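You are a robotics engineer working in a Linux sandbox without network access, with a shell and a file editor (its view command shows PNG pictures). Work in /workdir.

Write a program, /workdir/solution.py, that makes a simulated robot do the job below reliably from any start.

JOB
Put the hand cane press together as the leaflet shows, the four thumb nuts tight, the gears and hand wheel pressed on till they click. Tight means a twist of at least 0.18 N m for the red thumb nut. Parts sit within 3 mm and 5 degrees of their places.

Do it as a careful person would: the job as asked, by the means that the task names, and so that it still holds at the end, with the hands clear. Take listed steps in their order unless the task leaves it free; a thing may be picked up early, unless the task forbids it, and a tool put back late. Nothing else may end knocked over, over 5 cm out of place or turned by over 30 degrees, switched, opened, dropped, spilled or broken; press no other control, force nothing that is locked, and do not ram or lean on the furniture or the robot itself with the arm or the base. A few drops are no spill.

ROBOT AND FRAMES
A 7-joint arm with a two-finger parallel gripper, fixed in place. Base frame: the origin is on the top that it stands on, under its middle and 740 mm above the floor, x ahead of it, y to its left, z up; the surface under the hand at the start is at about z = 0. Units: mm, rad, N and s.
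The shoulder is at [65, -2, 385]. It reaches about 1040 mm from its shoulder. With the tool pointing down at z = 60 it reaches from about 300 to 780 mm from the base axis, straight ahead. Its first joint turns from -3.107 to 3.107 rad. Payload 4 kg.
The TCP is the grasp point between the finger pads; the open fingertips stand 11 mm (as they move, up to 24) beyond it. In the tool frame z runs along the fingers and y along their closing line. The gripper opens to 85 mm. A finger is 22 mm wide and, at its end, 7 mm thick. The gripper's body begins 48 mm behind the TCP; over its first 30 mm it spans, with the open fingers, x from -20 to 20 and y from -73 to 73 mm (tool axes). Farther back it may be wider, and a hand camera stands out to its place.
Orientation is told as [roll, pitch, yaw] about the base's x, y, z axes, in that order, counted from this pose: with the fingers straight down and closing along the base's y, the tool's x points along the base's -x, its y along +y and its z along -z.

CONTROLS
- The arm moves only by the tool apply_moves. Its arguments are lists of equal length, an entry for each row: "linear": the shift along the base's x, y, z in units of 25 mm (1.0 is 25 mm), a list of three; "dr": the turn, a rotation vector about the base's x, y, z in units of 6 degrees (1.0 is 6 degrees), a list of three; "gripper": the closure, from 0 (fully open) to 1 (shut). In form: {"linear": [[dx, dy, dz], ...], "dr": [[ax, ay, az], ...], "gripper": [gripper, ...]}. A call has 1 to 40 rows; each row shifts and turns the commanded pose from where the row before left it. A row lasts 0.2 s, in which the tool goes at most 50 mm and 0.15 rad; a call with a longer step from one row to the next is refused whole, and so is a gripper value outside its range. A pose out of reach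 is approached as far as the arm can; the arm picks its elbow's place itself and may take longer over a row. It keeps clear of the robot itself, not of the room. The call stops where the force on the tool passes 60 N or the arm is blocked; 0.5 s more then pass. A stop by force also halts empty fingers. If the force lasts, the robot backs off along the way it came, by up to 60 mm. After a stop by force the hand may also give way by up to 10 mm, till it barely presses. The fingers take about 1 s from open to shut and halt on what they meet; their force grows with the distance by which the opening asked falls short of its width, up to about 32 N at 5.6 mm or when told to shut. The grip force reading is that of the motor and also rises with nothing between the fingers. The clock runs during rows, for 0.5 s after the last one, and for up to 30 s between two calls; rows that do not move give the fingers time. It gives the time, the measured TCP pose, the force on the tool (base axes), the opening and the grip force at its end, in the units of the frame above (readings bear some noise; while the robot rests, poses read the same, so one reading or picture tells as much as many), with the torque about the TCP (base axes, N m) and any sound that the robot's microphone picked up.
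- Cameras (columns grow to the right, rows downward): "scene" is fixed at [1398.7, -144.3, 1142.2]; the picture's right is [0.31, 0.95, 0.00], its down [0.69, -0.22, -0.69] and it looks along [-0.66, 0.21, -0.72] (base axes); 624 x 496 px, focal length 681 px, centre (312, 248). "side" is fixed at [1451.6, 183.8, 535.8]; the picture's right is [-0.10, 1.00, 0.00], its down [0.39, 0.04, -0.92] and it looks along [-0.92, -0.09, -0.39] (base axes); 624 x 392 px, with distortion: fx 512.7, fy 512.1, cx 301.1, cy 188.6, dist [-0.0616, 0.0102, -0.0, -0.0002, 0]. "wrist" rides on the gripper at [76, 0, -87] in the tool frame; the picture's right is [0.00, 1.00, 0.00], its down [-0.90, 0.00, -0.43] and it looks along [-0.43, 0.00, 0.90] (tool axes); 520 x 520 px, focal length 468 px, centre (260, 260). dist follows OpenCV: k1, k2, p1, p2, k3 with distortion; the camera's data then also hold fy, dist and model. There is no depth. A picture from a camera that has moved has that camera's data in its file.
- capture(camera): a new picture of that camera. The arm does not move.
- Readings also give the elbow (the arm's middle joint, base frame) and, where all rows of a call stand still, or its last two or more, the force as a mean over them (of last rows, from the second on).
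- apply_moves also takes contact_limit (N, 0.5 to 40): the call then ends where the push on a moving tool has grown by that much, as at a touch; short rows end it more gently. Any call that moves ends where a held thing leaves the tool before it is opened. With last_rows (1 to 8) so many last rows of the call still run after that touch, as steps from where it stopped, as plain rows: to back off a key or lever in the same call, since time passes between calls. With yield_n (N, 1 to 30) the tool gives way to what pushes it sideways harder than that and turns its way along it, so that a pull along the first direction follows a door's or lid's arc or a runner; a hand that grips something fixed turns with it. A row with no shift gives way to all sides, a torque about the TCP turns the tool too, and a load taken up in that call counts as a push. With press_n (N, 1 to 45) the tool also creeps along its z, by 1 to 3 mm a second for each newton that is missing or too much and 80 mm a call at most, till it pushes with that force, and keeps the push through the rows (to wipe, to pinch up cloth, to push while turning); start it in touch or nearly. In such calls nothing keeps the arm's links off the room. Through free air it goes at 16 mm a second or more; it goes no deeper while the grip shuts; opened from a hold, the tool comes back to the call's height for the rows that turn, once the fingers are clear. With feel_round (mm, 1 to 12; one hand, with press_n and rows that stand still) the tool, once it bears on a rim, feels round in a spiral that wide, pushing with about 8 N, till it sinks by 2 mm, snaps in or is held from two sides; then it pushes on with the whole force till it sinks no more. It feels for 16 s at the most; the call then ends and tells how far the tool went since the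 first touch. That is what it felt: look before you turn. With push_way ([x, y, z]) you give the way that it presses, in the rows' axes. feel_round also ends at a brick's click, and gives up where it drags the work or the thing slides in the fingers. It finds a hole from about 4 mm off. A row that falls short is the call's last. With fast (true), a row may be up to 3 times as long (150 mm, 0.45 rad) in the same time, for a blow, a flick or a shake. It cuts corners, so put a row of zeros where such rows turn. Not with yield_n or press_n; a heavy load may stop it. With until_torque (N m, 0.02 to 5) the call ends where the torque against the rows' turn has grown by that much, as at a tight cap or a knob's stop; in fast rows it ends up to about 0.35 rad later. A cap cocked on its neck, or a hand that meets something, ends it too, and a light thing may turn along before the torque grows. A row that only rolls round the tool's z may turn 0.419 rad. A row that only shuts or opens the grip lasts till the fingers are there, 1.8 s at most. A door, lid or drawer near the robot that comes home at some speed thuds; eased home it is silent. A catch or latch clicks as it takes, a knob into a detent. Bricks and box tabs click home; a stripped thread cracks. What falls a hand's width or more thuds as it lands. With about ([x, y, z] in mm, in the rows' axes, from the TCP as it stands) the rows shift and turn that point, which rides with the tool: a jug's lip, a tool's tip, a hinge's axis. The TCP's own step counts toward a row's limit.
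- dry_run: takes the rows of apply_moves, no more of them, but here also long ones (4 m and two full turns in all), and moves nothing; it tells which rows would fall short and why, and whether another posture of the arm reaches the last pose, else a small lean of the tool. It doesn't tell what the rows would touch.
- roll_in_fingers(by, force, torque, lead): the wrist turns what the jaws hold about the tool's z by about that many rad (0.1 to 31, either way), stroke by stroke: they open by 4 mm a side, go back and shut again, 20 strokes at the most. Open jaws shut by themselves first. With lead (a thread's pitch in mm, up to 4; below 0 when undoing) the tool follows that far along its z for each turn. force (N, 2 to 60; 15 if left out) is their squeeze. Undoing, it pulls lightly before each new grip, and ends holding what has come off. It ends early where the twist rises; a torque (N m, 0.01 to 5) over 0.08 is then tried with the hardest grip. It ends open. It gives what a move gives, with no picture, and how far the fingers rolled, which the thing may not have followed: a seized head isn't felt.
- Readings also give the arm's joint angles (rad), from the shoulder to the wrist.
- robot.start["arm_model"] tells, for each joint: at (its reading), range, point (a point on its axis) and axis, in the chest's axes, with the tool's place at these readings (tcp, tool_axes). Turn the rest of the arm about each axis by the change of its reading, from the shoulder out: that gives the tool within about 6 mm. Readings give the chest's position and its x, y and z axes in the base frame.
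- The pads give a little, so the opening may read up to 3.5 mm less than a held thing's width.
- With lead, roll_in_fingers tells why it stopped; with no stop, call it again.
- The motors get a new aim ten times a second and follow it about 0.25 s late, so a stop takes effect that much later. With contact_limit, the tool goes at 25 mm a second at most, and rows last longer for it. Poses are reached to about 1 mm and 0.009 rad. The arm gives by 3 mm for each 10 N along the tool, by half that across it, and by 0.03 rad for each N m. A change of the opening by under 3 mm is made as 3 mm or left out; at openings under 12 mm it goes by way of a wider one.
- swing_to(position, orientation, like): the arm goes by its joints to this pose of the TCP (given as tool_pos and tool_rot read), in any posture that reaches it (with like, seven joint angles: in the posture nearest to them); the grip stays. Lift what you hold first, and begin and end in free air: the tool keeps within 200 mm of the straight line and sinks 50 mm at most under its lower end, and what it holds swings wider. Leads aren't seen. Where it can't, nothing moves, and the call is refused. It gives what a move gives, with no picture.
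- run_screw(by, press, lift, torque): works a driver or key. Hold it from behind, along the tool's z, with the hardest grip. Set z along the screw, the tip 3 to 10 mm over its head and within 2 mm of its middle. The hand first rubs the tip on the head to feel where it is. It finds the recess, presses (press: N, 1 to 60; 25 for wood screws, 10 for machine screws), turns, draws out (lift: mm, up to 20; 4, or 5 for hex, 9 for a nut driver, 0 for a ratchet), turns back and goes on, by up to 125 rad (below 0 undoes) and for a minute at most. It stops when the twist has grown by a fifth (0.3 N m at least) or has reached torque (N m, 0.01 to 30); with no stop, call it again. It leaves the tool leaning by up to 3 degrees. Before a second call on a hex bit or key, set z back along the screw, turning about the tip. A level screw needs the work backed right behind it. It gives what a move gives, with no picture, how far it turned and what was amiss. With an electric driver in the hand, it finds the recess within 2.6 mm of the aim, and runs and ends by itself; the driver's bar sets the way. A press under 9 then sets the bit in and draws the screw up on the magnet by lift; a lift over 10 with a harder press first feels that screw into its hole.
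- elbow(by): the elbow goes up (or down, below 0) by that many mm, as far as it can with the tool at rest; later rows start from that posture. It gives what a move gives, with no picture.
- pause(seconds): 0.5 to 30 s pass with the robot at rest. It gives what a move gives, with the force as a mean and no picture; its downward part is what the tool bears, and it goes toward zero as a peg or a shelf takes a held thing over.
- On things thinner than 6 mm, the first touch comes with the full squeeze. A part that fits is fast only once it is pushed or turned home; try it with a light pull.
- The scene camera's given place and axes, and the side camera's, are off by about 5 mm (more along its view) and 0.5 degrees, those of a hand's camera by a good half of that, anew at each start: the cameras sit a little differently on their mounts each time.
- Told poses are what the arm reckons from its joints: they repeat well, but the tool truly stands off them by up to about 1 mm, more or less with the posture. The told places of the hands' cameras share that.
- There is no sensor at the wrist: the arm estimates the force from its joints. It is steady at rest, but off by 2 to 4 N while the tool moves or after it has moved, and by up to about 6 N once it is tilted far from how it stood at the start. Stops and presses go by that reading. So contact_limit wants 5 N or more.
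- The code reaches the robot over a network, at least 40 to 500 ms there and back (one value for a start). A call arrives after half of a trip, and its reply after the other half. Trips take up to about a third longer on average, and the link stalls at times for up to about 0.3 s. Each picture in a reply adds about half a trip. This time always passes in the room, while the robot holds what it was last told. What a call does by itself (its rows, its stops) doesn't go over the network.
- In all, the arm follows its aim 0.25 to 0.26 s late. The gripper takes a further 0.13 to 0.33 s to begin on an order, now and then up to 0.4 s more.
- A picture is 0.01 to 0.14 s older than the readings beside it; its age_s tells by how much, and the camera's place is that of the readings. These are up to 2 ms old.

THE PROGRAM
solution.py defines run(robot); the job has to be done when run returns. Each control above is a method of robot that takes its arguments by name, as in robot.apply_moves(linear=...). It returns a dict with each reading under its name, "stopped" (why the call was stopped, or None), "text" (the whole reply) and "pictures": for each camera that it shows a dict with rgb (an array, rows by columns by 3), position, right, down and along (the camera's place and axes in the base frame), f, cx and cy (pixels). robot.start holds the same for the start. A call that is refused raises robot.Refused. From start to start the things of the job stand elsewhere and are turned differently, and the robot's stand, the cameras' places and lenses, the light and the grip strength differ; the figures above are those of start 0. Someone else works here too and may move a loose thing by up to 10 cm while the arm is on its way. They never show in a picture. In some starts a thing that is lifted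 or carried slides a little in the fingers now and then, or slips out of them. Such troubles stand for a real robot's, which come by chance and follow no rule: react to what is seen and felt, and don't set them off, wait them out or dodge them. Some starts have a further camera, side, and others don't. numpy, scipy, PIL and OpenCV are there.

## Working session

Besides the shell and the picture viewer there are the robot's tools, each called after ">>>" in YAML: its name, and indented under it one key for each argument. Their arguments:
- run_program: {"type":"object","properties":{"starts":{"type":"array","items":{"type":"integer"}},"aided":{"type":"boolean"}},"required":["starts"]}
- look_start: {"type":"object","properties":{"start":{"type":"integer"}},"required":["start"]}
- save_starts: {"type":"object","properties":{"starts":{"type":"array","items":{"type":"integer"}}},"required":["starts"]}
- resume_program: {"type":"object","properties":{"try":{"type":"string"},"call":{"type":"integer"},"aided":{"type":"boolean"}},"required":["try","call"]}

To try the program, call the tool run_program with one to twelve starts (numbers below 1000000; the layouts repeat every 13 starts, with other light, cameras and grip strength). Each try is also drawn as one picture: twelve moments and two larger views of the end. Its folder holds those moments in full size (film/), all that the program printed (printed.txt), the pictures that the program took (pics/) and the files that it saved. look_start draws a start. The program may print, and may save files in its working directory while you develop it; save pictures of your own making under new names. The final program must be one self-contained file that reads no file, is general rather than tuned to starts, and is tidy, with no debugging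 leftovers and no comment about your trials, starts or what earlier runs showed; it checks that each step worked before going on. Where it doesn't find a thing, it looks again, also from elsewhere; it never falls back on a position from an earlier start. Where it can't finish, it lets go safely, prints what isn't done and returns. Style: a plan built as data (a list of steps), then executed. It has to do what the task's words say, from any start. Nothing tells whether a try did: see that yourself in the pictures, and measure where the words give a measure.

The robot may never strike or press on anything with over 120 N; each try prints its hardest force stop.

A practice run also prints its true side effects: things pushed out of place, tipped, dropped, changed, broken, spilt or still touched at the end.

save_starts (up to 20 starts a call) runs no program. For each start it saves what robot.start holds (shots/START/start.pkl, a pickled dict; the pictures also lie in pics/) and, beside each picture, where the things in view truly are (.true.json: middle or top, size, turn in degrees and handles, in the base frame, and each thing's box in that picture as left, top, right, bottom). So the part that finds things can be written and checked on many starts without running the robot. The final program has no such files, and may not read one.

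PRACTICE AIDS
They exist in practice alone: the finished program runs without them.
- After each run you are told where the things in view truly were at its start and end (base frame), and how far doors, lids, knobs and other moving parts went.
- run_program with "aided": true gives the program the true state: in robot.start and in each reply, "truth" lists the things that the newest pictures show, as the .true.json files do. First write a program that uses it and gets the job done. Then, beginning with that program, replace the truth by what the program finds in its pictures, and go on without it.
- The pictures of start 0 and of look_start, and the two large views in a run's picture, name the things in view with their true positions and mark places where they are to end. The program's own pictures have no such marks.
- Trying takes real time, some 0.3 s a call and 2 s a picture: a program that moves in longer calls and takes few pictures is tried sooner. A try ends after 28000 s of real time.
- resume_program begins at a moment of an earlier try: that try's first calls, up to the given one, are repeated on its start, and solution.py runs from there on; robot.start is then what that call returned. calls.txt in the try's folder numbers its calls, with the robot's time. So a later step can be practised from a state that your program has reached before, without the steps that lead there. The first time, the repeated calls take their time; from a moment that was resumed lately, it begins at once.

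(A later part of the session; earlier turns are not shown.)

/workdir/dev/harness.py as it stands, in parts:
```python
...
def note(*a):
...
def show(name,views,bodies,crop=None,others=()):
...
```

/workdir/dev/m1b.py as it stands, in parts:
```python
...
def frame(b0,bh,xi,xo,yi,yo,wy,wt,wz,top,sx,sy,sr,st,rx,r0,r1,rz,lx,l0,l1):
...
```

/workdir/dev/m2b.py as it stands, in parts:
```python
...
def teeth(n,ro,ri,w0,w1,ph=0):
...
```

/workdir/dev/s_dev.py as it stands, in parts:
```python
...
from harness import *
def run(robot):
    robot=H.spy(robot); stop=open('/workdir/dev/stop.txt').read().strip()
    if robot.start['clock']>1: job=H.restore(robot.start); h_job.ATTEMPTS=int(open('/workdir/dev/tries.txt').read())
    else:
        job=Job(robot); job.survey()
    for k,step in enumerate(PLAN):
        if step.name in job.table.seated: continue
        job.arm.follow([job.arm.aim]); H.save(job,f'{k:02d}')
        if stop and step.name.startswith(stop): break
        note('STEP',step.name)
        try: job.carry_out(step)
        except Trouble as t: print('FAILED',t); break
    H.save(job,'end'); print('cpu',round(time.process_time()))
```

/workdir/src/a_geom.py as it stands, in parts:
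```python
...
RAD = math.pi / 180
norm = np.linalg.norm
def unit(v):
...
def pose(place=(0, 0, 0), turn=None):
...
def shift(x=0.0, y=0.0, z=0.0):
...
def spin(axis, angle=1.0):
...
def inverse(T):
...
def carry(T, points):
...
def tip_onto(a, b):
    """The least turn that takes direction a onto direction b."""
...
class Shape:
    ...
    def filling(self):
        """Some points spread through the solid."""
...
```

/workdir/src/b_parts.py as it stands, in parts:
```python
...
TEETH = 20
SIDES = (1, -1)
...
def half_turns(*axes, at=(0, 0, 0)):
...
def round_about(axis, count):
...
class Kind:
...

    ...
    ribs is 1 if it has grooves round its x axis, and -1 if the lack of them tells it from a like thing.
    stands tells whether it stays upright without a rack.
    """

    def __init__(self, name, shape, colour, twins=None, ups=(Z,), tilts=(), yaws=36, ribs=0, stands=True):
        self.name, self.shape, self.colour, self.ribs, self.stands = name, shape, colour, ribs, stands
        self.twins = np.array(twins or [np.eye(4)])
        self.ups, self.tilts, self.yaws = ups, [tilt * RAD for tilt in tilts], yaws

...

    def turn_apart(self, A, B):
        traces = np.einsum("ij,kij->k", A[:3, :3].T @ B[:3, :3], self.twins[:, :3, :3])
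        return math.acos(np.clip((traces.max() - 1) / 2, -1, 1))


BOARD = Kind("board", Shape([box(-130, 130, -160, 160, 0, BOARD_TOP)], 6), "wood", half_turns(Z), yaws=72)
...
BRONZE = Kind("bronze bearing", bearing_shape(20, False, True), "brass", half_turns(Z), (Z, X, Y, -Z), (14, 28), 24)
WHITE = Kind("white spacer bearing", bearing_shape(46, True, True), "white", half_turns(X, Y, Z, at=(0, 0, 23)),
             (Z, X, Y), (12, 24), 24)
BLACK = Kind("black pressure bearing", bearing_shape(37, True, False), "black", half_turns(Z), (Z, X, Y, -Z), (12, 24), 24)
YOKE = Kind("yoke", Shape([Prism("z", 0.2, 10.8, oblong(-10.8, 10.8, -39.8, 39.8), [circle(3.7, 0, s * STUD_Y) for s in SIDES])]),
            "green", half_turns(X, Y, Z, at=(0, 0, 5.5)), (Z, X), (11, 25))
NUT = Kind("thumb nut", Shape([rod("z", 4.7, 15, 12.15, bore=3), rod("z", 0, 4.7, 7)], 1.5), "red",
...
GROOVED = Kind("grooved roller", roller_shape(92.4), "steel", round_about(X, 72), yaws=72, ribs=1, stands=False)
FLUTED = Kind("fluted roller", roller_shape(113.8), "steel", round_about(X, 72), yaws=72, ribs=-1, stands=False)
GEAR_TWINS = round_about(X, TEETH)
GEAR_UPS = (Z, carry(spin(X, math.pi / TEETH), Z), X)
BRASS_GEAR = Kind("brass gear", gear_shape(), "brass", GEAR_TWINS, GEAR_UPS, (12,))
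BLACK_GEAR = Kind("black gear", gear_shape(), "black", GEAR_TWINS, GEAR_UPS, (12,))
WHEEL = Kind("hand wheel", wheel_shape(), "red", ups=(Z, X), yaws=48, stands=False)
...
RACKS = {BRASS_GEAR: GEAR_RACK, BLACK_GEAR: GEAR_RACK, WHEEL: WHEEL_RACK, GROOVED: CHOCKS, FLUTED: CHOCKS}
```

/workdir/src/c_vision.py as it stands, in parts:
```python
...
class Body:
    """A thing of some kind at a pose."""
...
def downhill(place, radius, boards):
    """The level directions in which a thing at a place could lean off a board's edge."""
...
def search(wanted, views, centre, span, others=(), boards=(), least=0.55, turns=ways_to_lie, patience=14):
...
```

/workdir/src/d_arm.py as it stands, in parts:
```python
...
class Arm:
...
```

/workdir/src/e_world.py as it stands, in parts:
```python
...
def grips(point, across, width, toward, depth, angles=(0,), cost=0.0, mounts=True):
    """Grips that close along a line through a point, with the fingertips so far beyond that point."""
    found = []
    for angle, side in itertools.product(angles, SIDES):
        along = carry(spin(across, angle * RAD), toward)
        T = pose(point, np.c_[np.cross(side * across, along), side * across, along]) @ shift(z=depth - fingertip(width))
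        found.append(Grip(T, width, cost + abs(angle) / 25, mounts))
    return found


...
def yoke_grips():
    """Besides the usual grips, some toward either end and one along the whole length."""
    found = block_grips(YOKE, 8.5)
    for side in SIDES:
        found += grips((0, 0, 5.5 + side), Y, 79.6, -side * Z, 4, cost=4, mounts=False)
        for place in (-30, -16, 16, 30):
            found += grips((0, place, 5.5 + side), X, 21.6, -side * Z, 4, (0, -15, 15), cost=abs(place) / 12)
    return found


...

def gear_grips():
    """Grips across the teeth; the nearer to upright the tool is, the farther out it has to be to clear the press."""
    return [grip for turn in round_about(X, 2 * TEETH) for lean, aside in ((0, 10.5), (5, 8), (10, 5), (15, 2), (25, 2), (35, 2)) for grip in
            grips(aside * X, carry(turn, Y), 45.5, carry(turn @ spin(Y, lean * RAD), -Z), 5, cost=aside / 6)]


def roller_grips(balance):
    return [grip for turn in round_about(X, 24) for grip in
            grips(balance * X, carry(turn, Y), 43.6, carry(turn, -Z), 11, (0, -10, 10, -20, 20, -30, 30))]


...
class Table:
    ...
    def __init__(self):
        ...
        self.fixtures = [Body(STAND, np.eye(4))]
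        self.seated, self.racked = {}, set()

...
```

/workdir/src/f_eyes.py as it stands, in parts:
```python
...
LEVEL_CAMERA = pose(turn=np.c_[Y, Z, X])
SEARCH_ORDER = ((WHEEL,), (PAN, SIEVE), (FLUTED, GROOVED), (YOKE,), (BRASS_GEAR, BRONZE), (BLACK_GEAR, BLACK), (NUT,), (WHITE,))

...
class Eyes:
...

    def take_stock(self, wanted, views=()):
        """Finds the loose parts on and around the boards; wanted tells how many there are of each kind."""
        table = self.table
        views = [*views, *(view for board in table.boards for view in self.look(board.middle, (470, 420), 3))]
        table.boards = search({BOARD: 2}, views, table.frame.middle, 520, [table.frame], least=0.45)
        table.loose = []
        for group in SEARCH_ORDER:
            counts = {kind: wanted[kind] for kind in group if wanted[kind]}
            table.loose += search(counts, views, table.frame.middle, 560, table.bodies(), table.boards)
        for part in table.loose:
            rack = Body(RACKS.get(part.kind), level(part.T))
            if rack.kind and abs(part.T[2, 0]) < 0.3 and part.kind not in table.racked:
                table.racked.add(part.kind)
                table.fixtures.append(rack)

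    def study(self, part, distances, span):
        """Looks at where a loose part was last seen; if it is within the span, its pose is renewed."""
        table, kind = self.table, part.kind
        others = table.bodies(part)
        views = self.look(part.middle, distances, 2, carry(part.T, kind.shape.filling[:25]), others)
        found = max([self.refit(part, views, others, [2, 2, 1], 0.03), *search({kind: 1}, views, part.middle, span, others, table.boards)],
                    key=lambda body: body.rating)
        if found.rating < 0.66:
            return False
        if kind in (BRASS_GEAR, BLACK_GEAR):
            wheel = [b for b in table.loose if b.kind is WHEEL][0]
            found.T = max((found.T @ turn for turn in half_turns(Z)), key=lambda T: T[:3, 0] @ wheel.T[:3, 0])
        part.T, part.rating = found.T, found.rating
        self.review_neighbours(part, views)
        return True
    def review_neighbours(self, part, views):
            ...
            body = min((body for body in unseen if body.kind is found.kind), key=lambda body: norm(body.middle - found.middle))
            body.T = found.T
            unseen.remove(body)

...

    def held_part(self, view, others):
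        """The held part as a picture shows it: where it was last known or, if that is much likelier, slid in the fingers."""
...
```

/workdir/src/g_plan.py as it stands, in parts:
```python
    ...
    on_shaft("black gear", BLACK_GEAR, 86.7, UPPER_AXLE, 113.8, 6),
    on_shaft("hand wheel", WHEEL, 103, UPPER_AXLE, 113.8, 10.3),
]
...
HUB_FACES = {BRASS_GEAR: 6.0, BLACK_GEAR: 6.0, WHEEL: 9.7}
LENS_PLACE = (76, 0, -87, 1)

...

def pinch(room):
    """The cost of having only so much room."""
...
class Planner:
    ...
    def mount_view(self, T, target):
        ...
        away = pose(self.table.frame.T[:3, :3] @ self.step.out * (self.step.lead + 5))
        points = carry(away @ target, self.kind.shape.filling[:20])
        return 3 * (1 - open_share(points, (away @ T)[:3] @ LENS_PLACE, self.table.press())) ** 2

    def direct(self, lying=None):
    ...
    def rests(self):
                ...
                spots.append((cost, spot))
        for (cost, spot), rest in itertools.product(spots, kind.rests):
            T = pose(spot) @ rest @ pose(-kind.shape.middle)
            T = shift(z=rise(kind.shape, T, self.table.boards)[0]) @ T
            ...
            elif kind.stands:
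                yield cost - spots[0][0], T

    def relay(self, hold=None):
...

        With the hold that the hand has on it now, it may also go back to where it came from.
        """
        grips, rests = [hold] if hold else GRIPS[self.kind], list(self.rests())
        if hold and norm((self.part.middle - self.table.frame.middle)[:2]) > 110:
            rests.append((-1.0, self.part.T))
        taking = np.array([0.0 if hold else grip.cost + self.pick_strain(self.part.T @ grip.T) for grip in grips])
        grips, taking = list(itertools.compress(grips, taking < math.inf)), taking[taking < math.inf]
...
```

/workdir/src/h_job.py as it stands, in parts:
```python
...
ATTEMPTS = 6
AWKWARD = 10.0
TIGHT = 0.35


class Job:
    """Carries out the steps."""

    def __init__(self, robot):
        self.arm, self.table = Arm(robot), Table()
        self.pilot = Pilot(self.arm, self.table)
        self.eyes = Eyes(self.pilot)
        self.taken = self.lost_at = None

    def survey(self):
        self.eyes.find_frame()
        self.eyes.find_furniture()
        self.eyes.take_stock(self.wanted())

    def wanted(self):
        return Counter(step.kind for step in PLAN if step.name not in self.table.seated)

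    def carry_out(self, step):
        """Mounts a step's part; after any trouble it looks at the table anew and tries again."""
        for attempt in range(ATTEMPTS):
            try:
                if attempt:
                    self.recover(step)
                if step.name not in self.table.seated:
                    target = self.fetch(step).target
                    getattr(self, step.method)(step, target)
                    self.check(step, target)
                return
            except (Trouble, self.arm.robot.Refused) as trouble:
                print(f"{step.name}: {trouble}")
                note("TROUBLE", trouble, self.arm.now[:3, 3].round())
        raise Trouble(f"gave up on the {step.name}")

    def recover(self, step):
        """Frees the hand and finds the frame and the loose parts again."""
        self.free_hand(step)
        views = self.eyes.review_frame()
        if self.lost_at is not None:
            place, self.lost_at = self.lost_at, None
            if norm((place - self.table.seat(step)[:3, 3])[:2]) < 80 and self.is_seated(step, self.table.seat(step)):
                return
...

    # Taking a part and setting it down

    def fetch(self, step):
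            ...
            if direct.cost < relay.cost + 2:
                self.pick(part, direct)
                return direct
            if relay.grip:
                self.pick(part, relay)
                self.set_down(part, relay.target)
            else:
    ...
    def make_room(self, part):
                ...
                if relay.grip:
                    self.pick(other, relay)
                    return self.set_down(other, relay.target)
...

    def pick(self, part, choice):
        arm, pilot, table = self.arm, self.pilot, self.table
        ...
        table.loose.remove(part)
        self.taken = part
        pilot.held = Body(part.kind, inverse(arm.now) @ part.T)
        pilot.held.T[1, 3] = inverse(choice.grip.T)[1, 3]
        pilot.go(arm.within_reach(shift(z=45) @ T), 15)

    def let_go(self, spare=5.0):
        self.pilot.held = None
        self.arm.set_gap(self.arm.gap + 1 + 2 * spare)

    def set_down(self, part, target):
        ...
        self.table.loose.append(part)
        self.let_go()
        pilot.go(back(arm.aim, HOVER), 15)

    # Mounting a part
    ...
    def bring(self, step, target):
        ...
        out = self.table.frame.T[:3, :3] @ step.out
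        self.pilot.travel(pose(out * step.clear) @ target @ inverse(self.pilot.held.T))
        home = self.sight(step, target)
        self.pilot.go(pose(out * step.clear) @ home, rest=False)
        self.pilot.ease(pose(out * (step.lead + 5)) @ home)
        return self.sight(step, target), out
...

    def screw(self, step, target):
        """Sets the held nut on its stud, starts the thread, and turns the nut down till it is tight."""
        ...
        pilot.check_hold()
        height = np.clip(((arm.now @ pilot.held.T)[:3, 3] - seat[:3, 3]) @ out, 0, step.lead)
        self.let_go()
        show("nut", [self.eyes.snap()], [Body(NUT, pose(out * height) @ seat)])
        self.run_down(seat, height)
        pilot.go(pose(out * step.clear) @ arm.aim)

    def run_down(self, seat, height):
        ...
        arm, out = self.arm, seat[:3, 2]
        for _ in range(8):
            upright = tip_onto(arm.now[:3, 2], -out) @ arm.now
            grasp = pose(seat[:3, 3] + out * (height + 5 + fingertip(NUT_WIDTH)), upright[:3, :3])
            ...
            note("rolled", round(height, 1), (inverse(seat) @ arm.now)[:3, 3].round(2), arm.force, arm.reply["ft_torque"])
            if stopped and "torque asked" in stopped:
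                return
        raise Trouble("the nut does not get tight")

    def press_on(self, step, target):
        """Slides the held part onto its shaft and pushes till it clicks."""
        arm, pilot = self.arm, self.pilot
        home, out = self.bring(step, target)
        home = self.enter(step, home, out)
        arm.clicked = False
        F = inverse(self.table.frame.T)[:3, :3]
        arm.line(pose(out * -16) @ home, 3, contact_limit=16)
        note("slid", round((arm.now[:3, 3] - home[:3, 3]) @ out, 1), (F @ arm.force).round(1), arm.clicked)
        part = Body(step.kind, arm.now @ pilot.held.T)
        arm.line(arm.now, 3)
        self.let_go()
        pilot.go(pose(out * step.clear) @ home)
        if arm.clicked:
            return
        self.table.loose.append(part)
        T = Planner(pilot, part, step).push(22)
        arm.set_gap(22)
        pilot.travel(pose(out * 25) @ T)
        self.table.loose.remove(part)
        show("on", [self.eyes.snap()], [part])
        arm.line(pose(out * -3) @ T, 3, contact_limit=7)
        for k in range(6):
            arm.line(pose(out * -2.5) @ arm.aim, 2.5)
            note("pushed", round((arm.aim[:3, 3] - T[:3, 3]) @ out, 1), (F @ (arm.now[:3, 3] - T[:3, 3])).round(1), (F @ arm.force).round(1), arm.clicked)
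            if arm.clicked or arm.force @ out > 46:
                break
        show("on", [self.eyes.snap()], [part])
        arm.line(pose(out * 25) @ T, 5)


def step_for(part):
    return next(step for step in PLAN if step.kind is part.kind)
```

```bash
cd /workdir
python3 - <<'E'
p='src/b_parts.py'; s=open(p).read()
s=s.replace('''    stands tells whether it stays upright without a rack.
    """

    def __init__(self, name, shape, colour, twins=None, ups=(Z,), tilts=(), yaws=36, ribs=0, stands=True):
        self.name, self.shape, self.colour, self.ribs, self.stands = name, shape, colour, ribs, stands
        self.twins = np.array(twins or [np.eye(4)])
''','''    stands tells whether it stays upright without a rack. Along the axis `ends` its two ends look
    alike, but it is mounted the way round in which it came.
    """

    def __init__(self, name, shape, colour, twins=None, ups=(Z,), tilts=(), yaws=36, ribs=0, stands=True, ends=None):
        self.name, self.shape, self.colour, self.ribs, self.stands, self.ends = name, shape, colour, ribs, stands, ends
        self.twins = np.array(twins or [np.eye(4)])
        self.flips = [np.eye(4)] if ends is None else half_turns(Y, at=shape.middle)
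        self.lookalikes = np.vstack([self.twins @ flip for flip in self.flips])
''')
s=s.replace('''A[:3, :3].T @ B[:3, :3], self.twins[:, :3, :3])
        return math.acos(np.clip((traces.max() - 1) / 2, -1, 1))
''','''A[:3, :3].T @ B[:3, :3], self.lookalikes[:, :3, :3])
        return math.acos(np.clip((traces.max() - 1) / 2, -1, 1))

    def same_way(self, T, like):
        """Of the poses that look as T does, the one whose ends point more as they do at another pose."""
        if self.ends is None:
            return T
        return max((T @ flip for flip in self.flips), key=lambda T: (T[:3, :3] @ self.ends) @ (like[:3, :3] @ self.ends))
''')
s=s.replace('''"white", half_turns(X, Y, Z, at=(0, 0, 23)),
             (Z, X, Y), (12, 24), 24)''','''"white", half_turns(Z), (Z, X, Y), (12, 24), 24, ends=Z)''')
s=s.replace('''"green", half_turns(X, Y, Z, at=(0, 0, 5.5)), (Z, X), (11, 25))''','''"green", half_turns(Z), (Z, X), (11, 25), ends=Z)''')
s=s.replace("GEAR_TWINS = round_about(X, TEETH)\n","")
s=s.replace('"brass", GEAR_TWINS, GEAR_UPS, (12,))','"brass", round_about(X, TEETH), GEAR_UPS, (12,), ends=X)')
s=s.replace('"black", GEAR_TWINS, GEAR_UPS, (12,))','"black", round_about(X, TEETH), GEAR_UPS, (12,), ends=X)')
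open(p,'w').write(s)

p='src/e_world.py'; s=open(p).read()
s=s.replace('''    found = []
    for top in {tuple(twin[:3, 2].round()) for twin in kind.twins}:
        point = shape.middle + np.array(top) * (size[2] / 2 - bite / 2)
        found += grips(point, X, size[0], -np.array(top), bite / 2, (0, -10, 10, -20, 20, -30, 30))
''','''    found = grips(shape.middle + Z * (size[2] - bite) / 2, X, size[0], -Z, bite / 2, (0, -10, 10, -20, 20, -30, 30))
''')
s=s.replace('''    found = block_grips(YOKE, 8.5)
    for side in SIDES:
        found += grips((0, 0, 5.5 + side), Y, 79.6, -side * Z, 4, cost=4, mounts=False)
        for place in (-30, -16, 16, 30):
            found += grips((0, place, 5.5 + side), X, 21.6, -side * Z, 4, (0, -15, 15), cost=abs(place) / 12)
    return found
''','''    found = block_grips(YOKE, 8.5) + grips((0, 0, 6.5), Y, 79.6, -Z, 4, cost=4, mounts=False)
    for place in (-30, -16, 16, 30):
        found += grips((0, place, 6.5), X, 21.6, -Z, 4, (0, -15, 15), cost=abs(place) / 12)
    return found
''')
a=s.index("def gear_grips"); b=s.index("def roller_grips")
s=s[:a]+'''def gear_grips():
    """Grips across the teeth. To clear the press, the tool leans outward or stands out from the gear's face."""
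    leans = ((0, 10.5), (5, 8), (10, 5), (15, 2), (25, 2), (35, 2), (45, 2), (55, 2))
    return [grip for turn, side, (lean, aside) in itertools.product(round_about(X, 2 * TEETH), SIDES, leans) for grip in
            grips(side * aside * X, carry(turn, Y), 45.5, carry(turn @ spin(Y, side * lean * RAD), -Z), 5,
                  cost=aside / 10, mounts=side > 0)]


'''+s[b:]
s=s.replace("self.seated, self.racked = {}, set()","self.seated, self.berths = {}, {}")
open(p,'w').write(s)

p='src/f_eyes.py'; s=open(p).read()
a=s.index("        if kind in (BRASS_GEAR"); b=s.index("        self.review_neighbours(part, views)")
s=s[:a]+"        part.T = kind.same_way(found.T, part.T)\n"+s[b:]
s=s.replace("            body.T = found.T\n","            body.T = body.kind.same_way(found.T, body.T)\n")
a=s.index("    def take_stock"); b=s.index("    def study")
s=s[:a]+'''    def take_stock(self, wanted, views=()):
        """Finds the loose parts on and around the boards; wanted tells how many there are of each kind."""
        table = self.table
        views = [*views, *(view for board in table.boards for view in self.look(board.middle, (470, 420), 3))]
        table.boards = search({BOARD: 2}, views, table.frame.middle, 520, [table.frame], least=0.45)
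        earlier, table.loose = table.loose, []
        for group in SEARCH_ORDER:
            counts = {kind: wanted[kind] for kind in group if wanted[kind]}
            table.loose += search(counts, views, table.frame.middle, 560, table.bodies(), table.boards)
        for part in table.loose:
            part.T = part.kind.same_way(part.T, self.likely_pose(part, earlier))
            if part.kind in RACKS and part.kind not in table.berths and abs(part.T[2, 0]) < 0.3:
                table.berths[part.kind] = part.T
                table.fixtures.append(Body(RACKS[part.kind], level(part.T)))

    def likely_pose(self, part, earlier):
        """A pose that tells which way round a part with like ends lies.

        A gear is as it was last known or, in the kit, turned as the wheel and the rollers are. Other
        parts are upright, or have toppled away from a board.
        """
        known = [body for body in earlier if body.kind is part.kind and norm(body.middle - part.middle) < 30]
        if known:
            return known[0].T
        if part.kind in RACKS:
            return next((body.T for body in earlier + self.table.loose if body.kind in (WHEEL, GROOVED, FLUTED)), part.T)
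        return tip_onto(Z, unit(Z + sum(downhill(part.middle, 60, self.table.boards)) / 2))

'''+s[b:]
s=s.replace('''    def held_part(self''','''    def part_at_seat(self, step):
        """The step's part as close pictures show it in its seat or on the way there; None if they do not."""
        table = self.table
        part = Body(step.kind, table.seat(step))
        table.loose.append(part)
        try:
            views = self.look(part.middle, (240, 300, 360), 2, carry(part.T, step.kind.shape.lifted[::7]), table.press())
        finally:
            table.loose.remove(part)
        self.register(views, table.press()[1:] + [part])
        out, others = table.frame.T[:3, :3] @ step.out, table.press()
        for distance, turn in itertools.product((0, *np.geomspace(4, step.clear, 9)), round_about(X, SPINS.get(step.kind, 1))):
            seen = self.refit(Body(step.kind, pose(distance * out) @ table.seat(step) @ turn), views, others, [2, 2, 2], 0.03)
            part = max(part, seen, key=lambda body: body.rating)
            if part.rating > 0.88:
                break
        show("check", views, [part], part, others)
        return part if part.rating > 0.7 else None

    def held_part(self''')
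s=s.replace("SEARCH_ORDER =","SPINS = {BRASS_GEAR: 3, BLACK_GEAR: 3, WHEEL: 24}\nSEARCH_ORDER =")
open(p,'w').write(s)

p='src/g_plan.py'; s=open(p).read()
s=s.replace("WHEEL, 103, UPPER_AXLE","WHEEL, 104, UPPER_AXLE")
s=s.replace("return 3 * (1 - open_share","return 1.5 * (1 - open_share")
s=s.replace('''        for (cost, spot), rest in itertools.product(spots, kind.rests):
            T = pose(spot) @ rest @ pose(-kind.shape.middle)''','''        for (cost, spot), rest, flip in itertools.product(spots, kind.rests, kind.flips):
            T = pose(spot) @ rest @ flip @ pose(-kind.shape.middle)''')
s=s.replace('''                yield cost - spots[0][0], T
''','''                yield cost - spots[0][0] + 3 * (kind in RACKS), T
''')
open(p,'w').write(s)
E
grep -n "racked" src/*.py dev/*.py
```

```text
dev/harness.py:61:    if not hasattr(t,'racked'): t.racked=set(RACKS)
```

```bash
cd /workdir && python3 - <<'E'
p='src/f_eyes.py'; s=open(p).read()
s=s.replace('''        for distance, turn in itertools.product((0, *np.geomspace(4, step.clear, 9)), round_about(X, SPINS.get(step.kind, 1))):
            seen = self.refit(Body(step.kind, pose(distance * out) @ table.seat(step) @ turn), views, others, [2, 2, 2], 0.03)
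            part = max(part, seen, key=lambda body: body.rating)
            if part.rating > 0.88:
''','''        for distance in (0, *np.geomspace(4, step.lead + 8, 8)):
            guesses = [Body(step.kind, pose(distance * out) @ table.seat(step) @ turn) for turn in round_about(X, SPINS.get(step.kind, 1))]
            part = max(part, *(self.refit(guess, views, others, [2, 2, 2], 0.03) for guess in guesses), key=lambda body: body.rating)
            if part.rating > 0.88:
''')
s=s.replace("def part_at_seat(self, step):","def part_at_seat(self, step, seat):").replace("part = Body(step.kind, table.seat(step))","part = Body(step.kind, table.frame.T @ seat)").replace("@ table.seat(step) @ turn","@ table.frame.T @ seat @ turn")
s=s.replace('''in its seat or on the way there; None if they do not."""''','''at a seat (frame's axes) or on its way in; None if they do not."""''')
open(p,'w').write(s)

p='src/g_plan.py'; s=open(p).read()
s=s.replace('''        if hold and norm((self.part.middle - self.table.frame.middle)[:2]) > 110:
            rests.append((-1.0, self.part.T))
''','''        if hold and norm((self.part.middle - self.table.frame.middle)[:2]) > 125:
            rests.append((-1.0, self.part.T))
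        if self.kind in self.table.berths:
            rests += [(0.0, self.table.berths[self.kind] @ flip) for flip in self.kind.flips]
''')
s=s.replace("With the hold that the hand has on it now, it may also go back to where it came from.","It may also go into its rack or, with the hold that the hand has on it now, back to where it came from.")
open(p,'w').write(s)

p='src/h_job.py'; s=open(p).read()
a=s.index("class Job:"); b=s.index("    # Taking a part and setting it down")
s=s[:a]+'''class Job:
    """Carries out the steps."""

    def __init__(self, robot):
        self.arm, self.table = Arm(robot), Table()
        self.pilot = Pilot(self.arm, self.table)
        self.eyes = Eyes(self.pilot)
        self.troubles = (Trouble, robot.Refused)
        self.taken = None    # the part that was last picked up, as it lay
        self.parted = None   # that part, as it was when it left the fingers unplanned or at its seat
        self.fast = False    # whether it has clicked or been found tight

    def survey(self):
        for attempt in range(3):
            try:
                self.eyes.find_frame()
                self.eyes.find_furniture()
                return self.eyes.take_stock(self.wanted())
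            except self.troubles as trouble:
                print(f"survey: {trouble}")
        raise Trouble("gave up on the survey")

    def wanted(self):
        return Counter(step.kind for step in PLAN if step.name not in self.table.seated)

    def carry_out(self, step):
        """Mounts a step's part; after any trouble it looks at the table anew and tries again."""
        for attempt in range(ATTEMPTS):
            try:
                if attempt:
                    self.recover(step)
                if step.name not in self.table.seated:
                    target = self.fetch(step).target
                    getattr(self, step.method)(step, target)
                    if not self.settle(step, target):
                        raise Trouble("the part is not in its seat")
                return
            except self.troubles as trouble:
                print(f"{step.name}: {trouble}")
                note("TROUBLE", trouble, self.arm.now[:3, 3].round())
        raise Trouble(f"gave up on the {step.name}")

    def recover(self, step):
        """Frees the hand and finds the frame and the loose parts again."""
        self.free_hand(step)
        views = self.eyes.review_frame()
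        if self.parted:
            seat = self.table.seat(step)
            if norm((self.parted.middle - seat[:3, 3])[:2]) < 100 and self.settle(step, seat):
                return
        if self.parted:
            views += self.eyes.look(self.parted.middle * (1, 1, 0), (420, 360), 2)
        self.eyes.take_stock(self.wanted(), views)
        self.parted = None

    def free_hand(self, step):
        """Draws the hand back from the press, and sets down what it holds."""
        arm, pilot = self.arm, self.pilot
        arm.aim = arm.now
        if pilot.held and arm.gap < 4:
            self.parted, pilot.held = Body(pilot.held.kind, arm.now @ pilot.held.T), None
        if pilot.held:
            self.draw_out(step)
            relay = Planner(pilot, self.taken, step_for(self.taken)).relay(Grip(inverse(pilot.held.T), arm.gap, 0.0, False))
            if not relay.grip:
                raise Trouble("there is nowhere to set the part down")
            self.set_down(self.taken, relay.target)
        pilot.go(pilot.raised(arm.aim, STUD_TOP + 30))
        arm.set_gap(OPEN_GAP)

    def draw_out(self, step):
        """Takes the held part back out of its guides, if it is at its seat."""
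        held, seat = self.arm.now @ self.pilot.held.T, self.table.seat(step)
        out = self.table.frame.T[:3, :3] @ step.out
        depth = (held - seat)[:3, 3] @ out
        if depth < step.clear and norm((held - seat)[:3, 3] - depth * out) < 30:
            self.pilot.go(self.arm.within_reach(pose(out * (step.clear - depth)) @ self.arm.aim), 12)

    def finish(self):
        """Leaves the hand empty and clear of the work, and tells what is not done."""
        left = [step for step in PLAN if step.name not in self.table.seated]
        try:
            self.free_hand((left or PLAN)[0])
            self.pilot.go(self.pilot.raised(self.arm.aim, 320))
        except self.troubles as trouble:
            print(f"clearing the hand: {trouble}")
        print("not done: " + ", ".join(step.name for step in left) if left else "The press is put together.")

'''+s[b:]
s=s.replace('''                self.pick(part, direct)
''','''                self.pick(part, direct, step)
''').replace('''                self.pick(part, relay)
''','''                self.pick(part, relay, step)
''').replace("self.pick(other, relay)","self.pick(other, relay, step_for(other))").replace("def pick(self, part, choice):","def pick(self, part, choice, step):")
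s=s.replace('''        self.taken = part
        pilot.held = Body(part.kind, inverse(arm.now) @ part.T)
        pilot.held.T[1, 3] = inverse(choice.grip.T)[1, 3]
        pilot.go(arm.within_reach(shift(z=45) @ T), 15)
''','''        self.taken, self.parted, self.fast = part, None, False
        pilot.held = Body(part.kind, inverse(arm.now) @ part.T)
        pilot.held.T[1, 3] = inverse(choice.grip.T)[1, 3]
        self.draw_out(step)
        pilot.go(arm.within_reach(shift(z=45) @ arm.aim), 15)
''')
s=s.replace('''    def let_go(self, spare=5.0):
        self.pilot.held = None
        self.arm.set_gap(self.arm.gap + 1 + 2 * spare)
''','''    def let_go(self):
        """Opens the fingers a little, and gives the part as it then stands."""
        part = Body(self.pilot.held.kind, self.arm.now @ self.pilot.held.T)
        self.pilot.held = None
        self.arm.set_gap(self.arm.gap + 11)
        return part
''')
s=s.replace('''        self.pilot.travel(pose(out * step.clear) @ target @ inverse(self.pilot.held.T))
        home = self.sight(step, target)
        self.pilot.go(pose(out * step.clear) @ home, rest=False)
''','''        before = [shift(z=height) @ pose(out * step.clear) @ target for height in (0, 40, 80)]
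        before = next((T for T in before if in_sight(step.kind, T, T @ inverse(self.pilot.held.T), self.table) > 0.6), before[-1])
        self.pilot.travel(self.arm.within_reach(before @ inverse(self.pilot.held.T)))
        home = self.sight(step, target)
        self.pilot.go(pose(out * step.clear) @ home, 15, rest=False)
''')
a=s.index("        self.let_go()\n        self.pilot.go(pose(out * step.clear) @ home)\n"); b=s.index("    def screw(")
s=s[:a]+'''        self.parted, self.fast = self.let_go(), True
        self.pilot.go(pose(out * step.clear) @ home)

'''+s[b:]
s=s.replace('''        height = np.clip(((arm.now @ pilot.held.T)[:3, 3] - seat[:3, 3]) @ out, 0, step.lead)
        self.let_go()
        show("nut", [self.eyes.snap()], [Body(NUT, pose(out * height) @ seat)])
        self.run_down(seat, height)
        pilot.go(pose(out * step.clear) @ arm.aim)
''','''        self.parted = self.let_go()
        self.run_down(seat, np.clip((self.parted.T - seat)[:3, 3] @ out, 0, step.lead))
''')
s=s.replace('''            if stopped and "torque asked" in stopped:
                return
        raise Trouble("the nut does not get tight")
''','''            if stopped and "torque asked" in stopped:
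                self.fast = True
                break
        self.pilot.go(pose(out * HOVER) @ arm.aim)
''').replace("for _ in range(8):\n            upright","for _ in range(6):\n            upright")
a=s.index("    def press_on("); b=s.index("\n\ndef step_for")
s=s[:a]+'''    def press_on(self, step, target):
        """Slides the held part onto its shaft and pushes till it clicks; a light pull then centres the roller again."""
        home, out = self.bring(step, target)
        home = self.enter(step, home, out)
        self.shove(home, out, (12, 21))
        self.pilot.check_hold()
        self.arm.line(pose(out * 3 * self.fast) @ self.arm.now, 2)
        note("pulled", round((self.arm.now - home)[:3, 3] @ out, 1), self.arm.force @ out)
        self.parted = self.let_go()
        self.pilot.go(pose(out * step.clear) @ home)

    def shove(self, T, out, forces):
        """Pushes past a tool pose, with one force after another, till something clicks."""
        self.arm.clicked = False
        for force in forces:
            if not self.arm.clicked:
                self.arm.line(pose(-out * (5 + 0.7 * force)) @ T, 3, contact_limit=force)
                note("shoved", force, round((self.arm.now - T)[:3, 3] @ out, 1), self.arm.clicked)
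        self.fast = self.arm.clicked

    # Checking a part, and making it fast

    def settle(self, step, target):
        """Looks at a step's seat, and makes fast a part that is loose on its stud or shaft. Tells whether it is seated."""
        table = self.table
        seat = inverse(table.frame.T) @ target
        for tried in range(3):
            self.arm.set_gap(OPEN_GAP)
            part = self.eyes.part_at_seat(step, seat)
            if not part:
                return False
            seen = inverse(table.frame.T) @ part.T
            miss = carry(seen, step.kind.shape.middle) - carry(seat, step.kind.shape.middle)
            depth, aside = miss @ step.out, norm(np.cross(miss, step.out))
            askew = norm(np.cross(seen[:3, 0], X)) if step.method == "press_on" else step.kind.turn_apart(seat, seen)
            note("check", round(part.rating, 2), miss.round(1), round(askew / RAD, 1), self.fast)
            if (self.fast or step.method == "lay") and norm(miss) < TOLERANCES[step.method] and askew < 4.5 * RAD:
                table.seated[step.name], self.parted = Body(step.kind, seen), None
                return True
            if step.method == "lay" or aside > 3 or depth > step.lead - 1 or tried == 2:
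                break
            if step.method == "screw":
                self.tighten(step, part, table.frame.T @ seat, depth)
            elif not self.push_home(step, part):
                part.T = part.T @ step.kind.flips[-1]
                break
        self.parted = None
        table.astray.append(part)
        return False

    def tighten(self, step, nut, seat, height):
        """Comes down over a nut that is on its stud, and runs it down."""
        grasps = [seat @ turn @ shift(z=height + 5 + fingertip(NUT_WIDTH)) @ pose(turn=TOOL_DOWN) for turn in round_about(Z, 12)]
        self.arm.set_gap(NUT_WIDTH + 14)
        self.pilot.travel(back(min(grasps, key=lambda T: abs(self.arm.posture(T).joints[6] - 1)), HOVER))
        self.run_down(seat, max(height, 0))

    def push_home(self, step, part):
        """Pushes a part along its shaft with the fingertips; tells whether it clicked."""
        out = self.table.frame.T[:3, 0]
        T = Planner(self.pilot, part, step).push(22)
        if T is not None:
            self.arm.set_gap(22)
            self.pilot.travel(pose(out * 25) @ T, [part])
            self.shove(self.arm.aim @ inverse(T) @ T if False else pose(-out * max(0, (part.T - self.table.seat(step))[:3, 3] @ out)) @ T, out, (12, 21, 30))
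            self.pilot.go(pose(out * 25) @ T, 8)
        return self.fast
'''+s[b:]
s=s.replace("self.arm.aim @ inverse(T) @ T if False else ","")
s=s.replace("AWKWARD = 10.0\n","AWKWARD = 5.0\nTOLERANCES = {\"lay\": 2.8, \"screw\": 2.0, \"press_on\": 3.5}\n")
s+='''

def run(robot):
    job = Job(robot)
    try:
        job.survey()
        for step in PLAN:
            job.carry_out(step)
    except Trouble as trouble:
        print(trouble)
    job.finish()
'''
open(p,'w').write(s)
p='src/g_plan.py'; s=open(p).read()
s=s.replace('''        points = carry(away @ target, self.kind.shape.filling[:20])
        return 1.5 * (1 - open_share(points, (away @ T)[:3] @ LENS_PLACE, self.table.press())) ** 2
''','''        return 1.5 * (1 - in_sight(self.kind, away @ target, away @ T, self.table)) ** 2
''')
s=s.replace('''def pinch(room):''','''def in_sight(kind, T, tool, table):
    """The share of a part at a pose that the press leaves open to the wrist camera."""
    return open_share(carry(T, kind.shape.filling[:20]), carry(tool, LENS_PLACE), table.press())


def pinch(room):''').replace("LENS_PLACE = (76, 0, -87, 1)","LENS_PLACE = (76, 0, -87)")
open(p,'w').write(s)
E
```

```text
(no output)
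```

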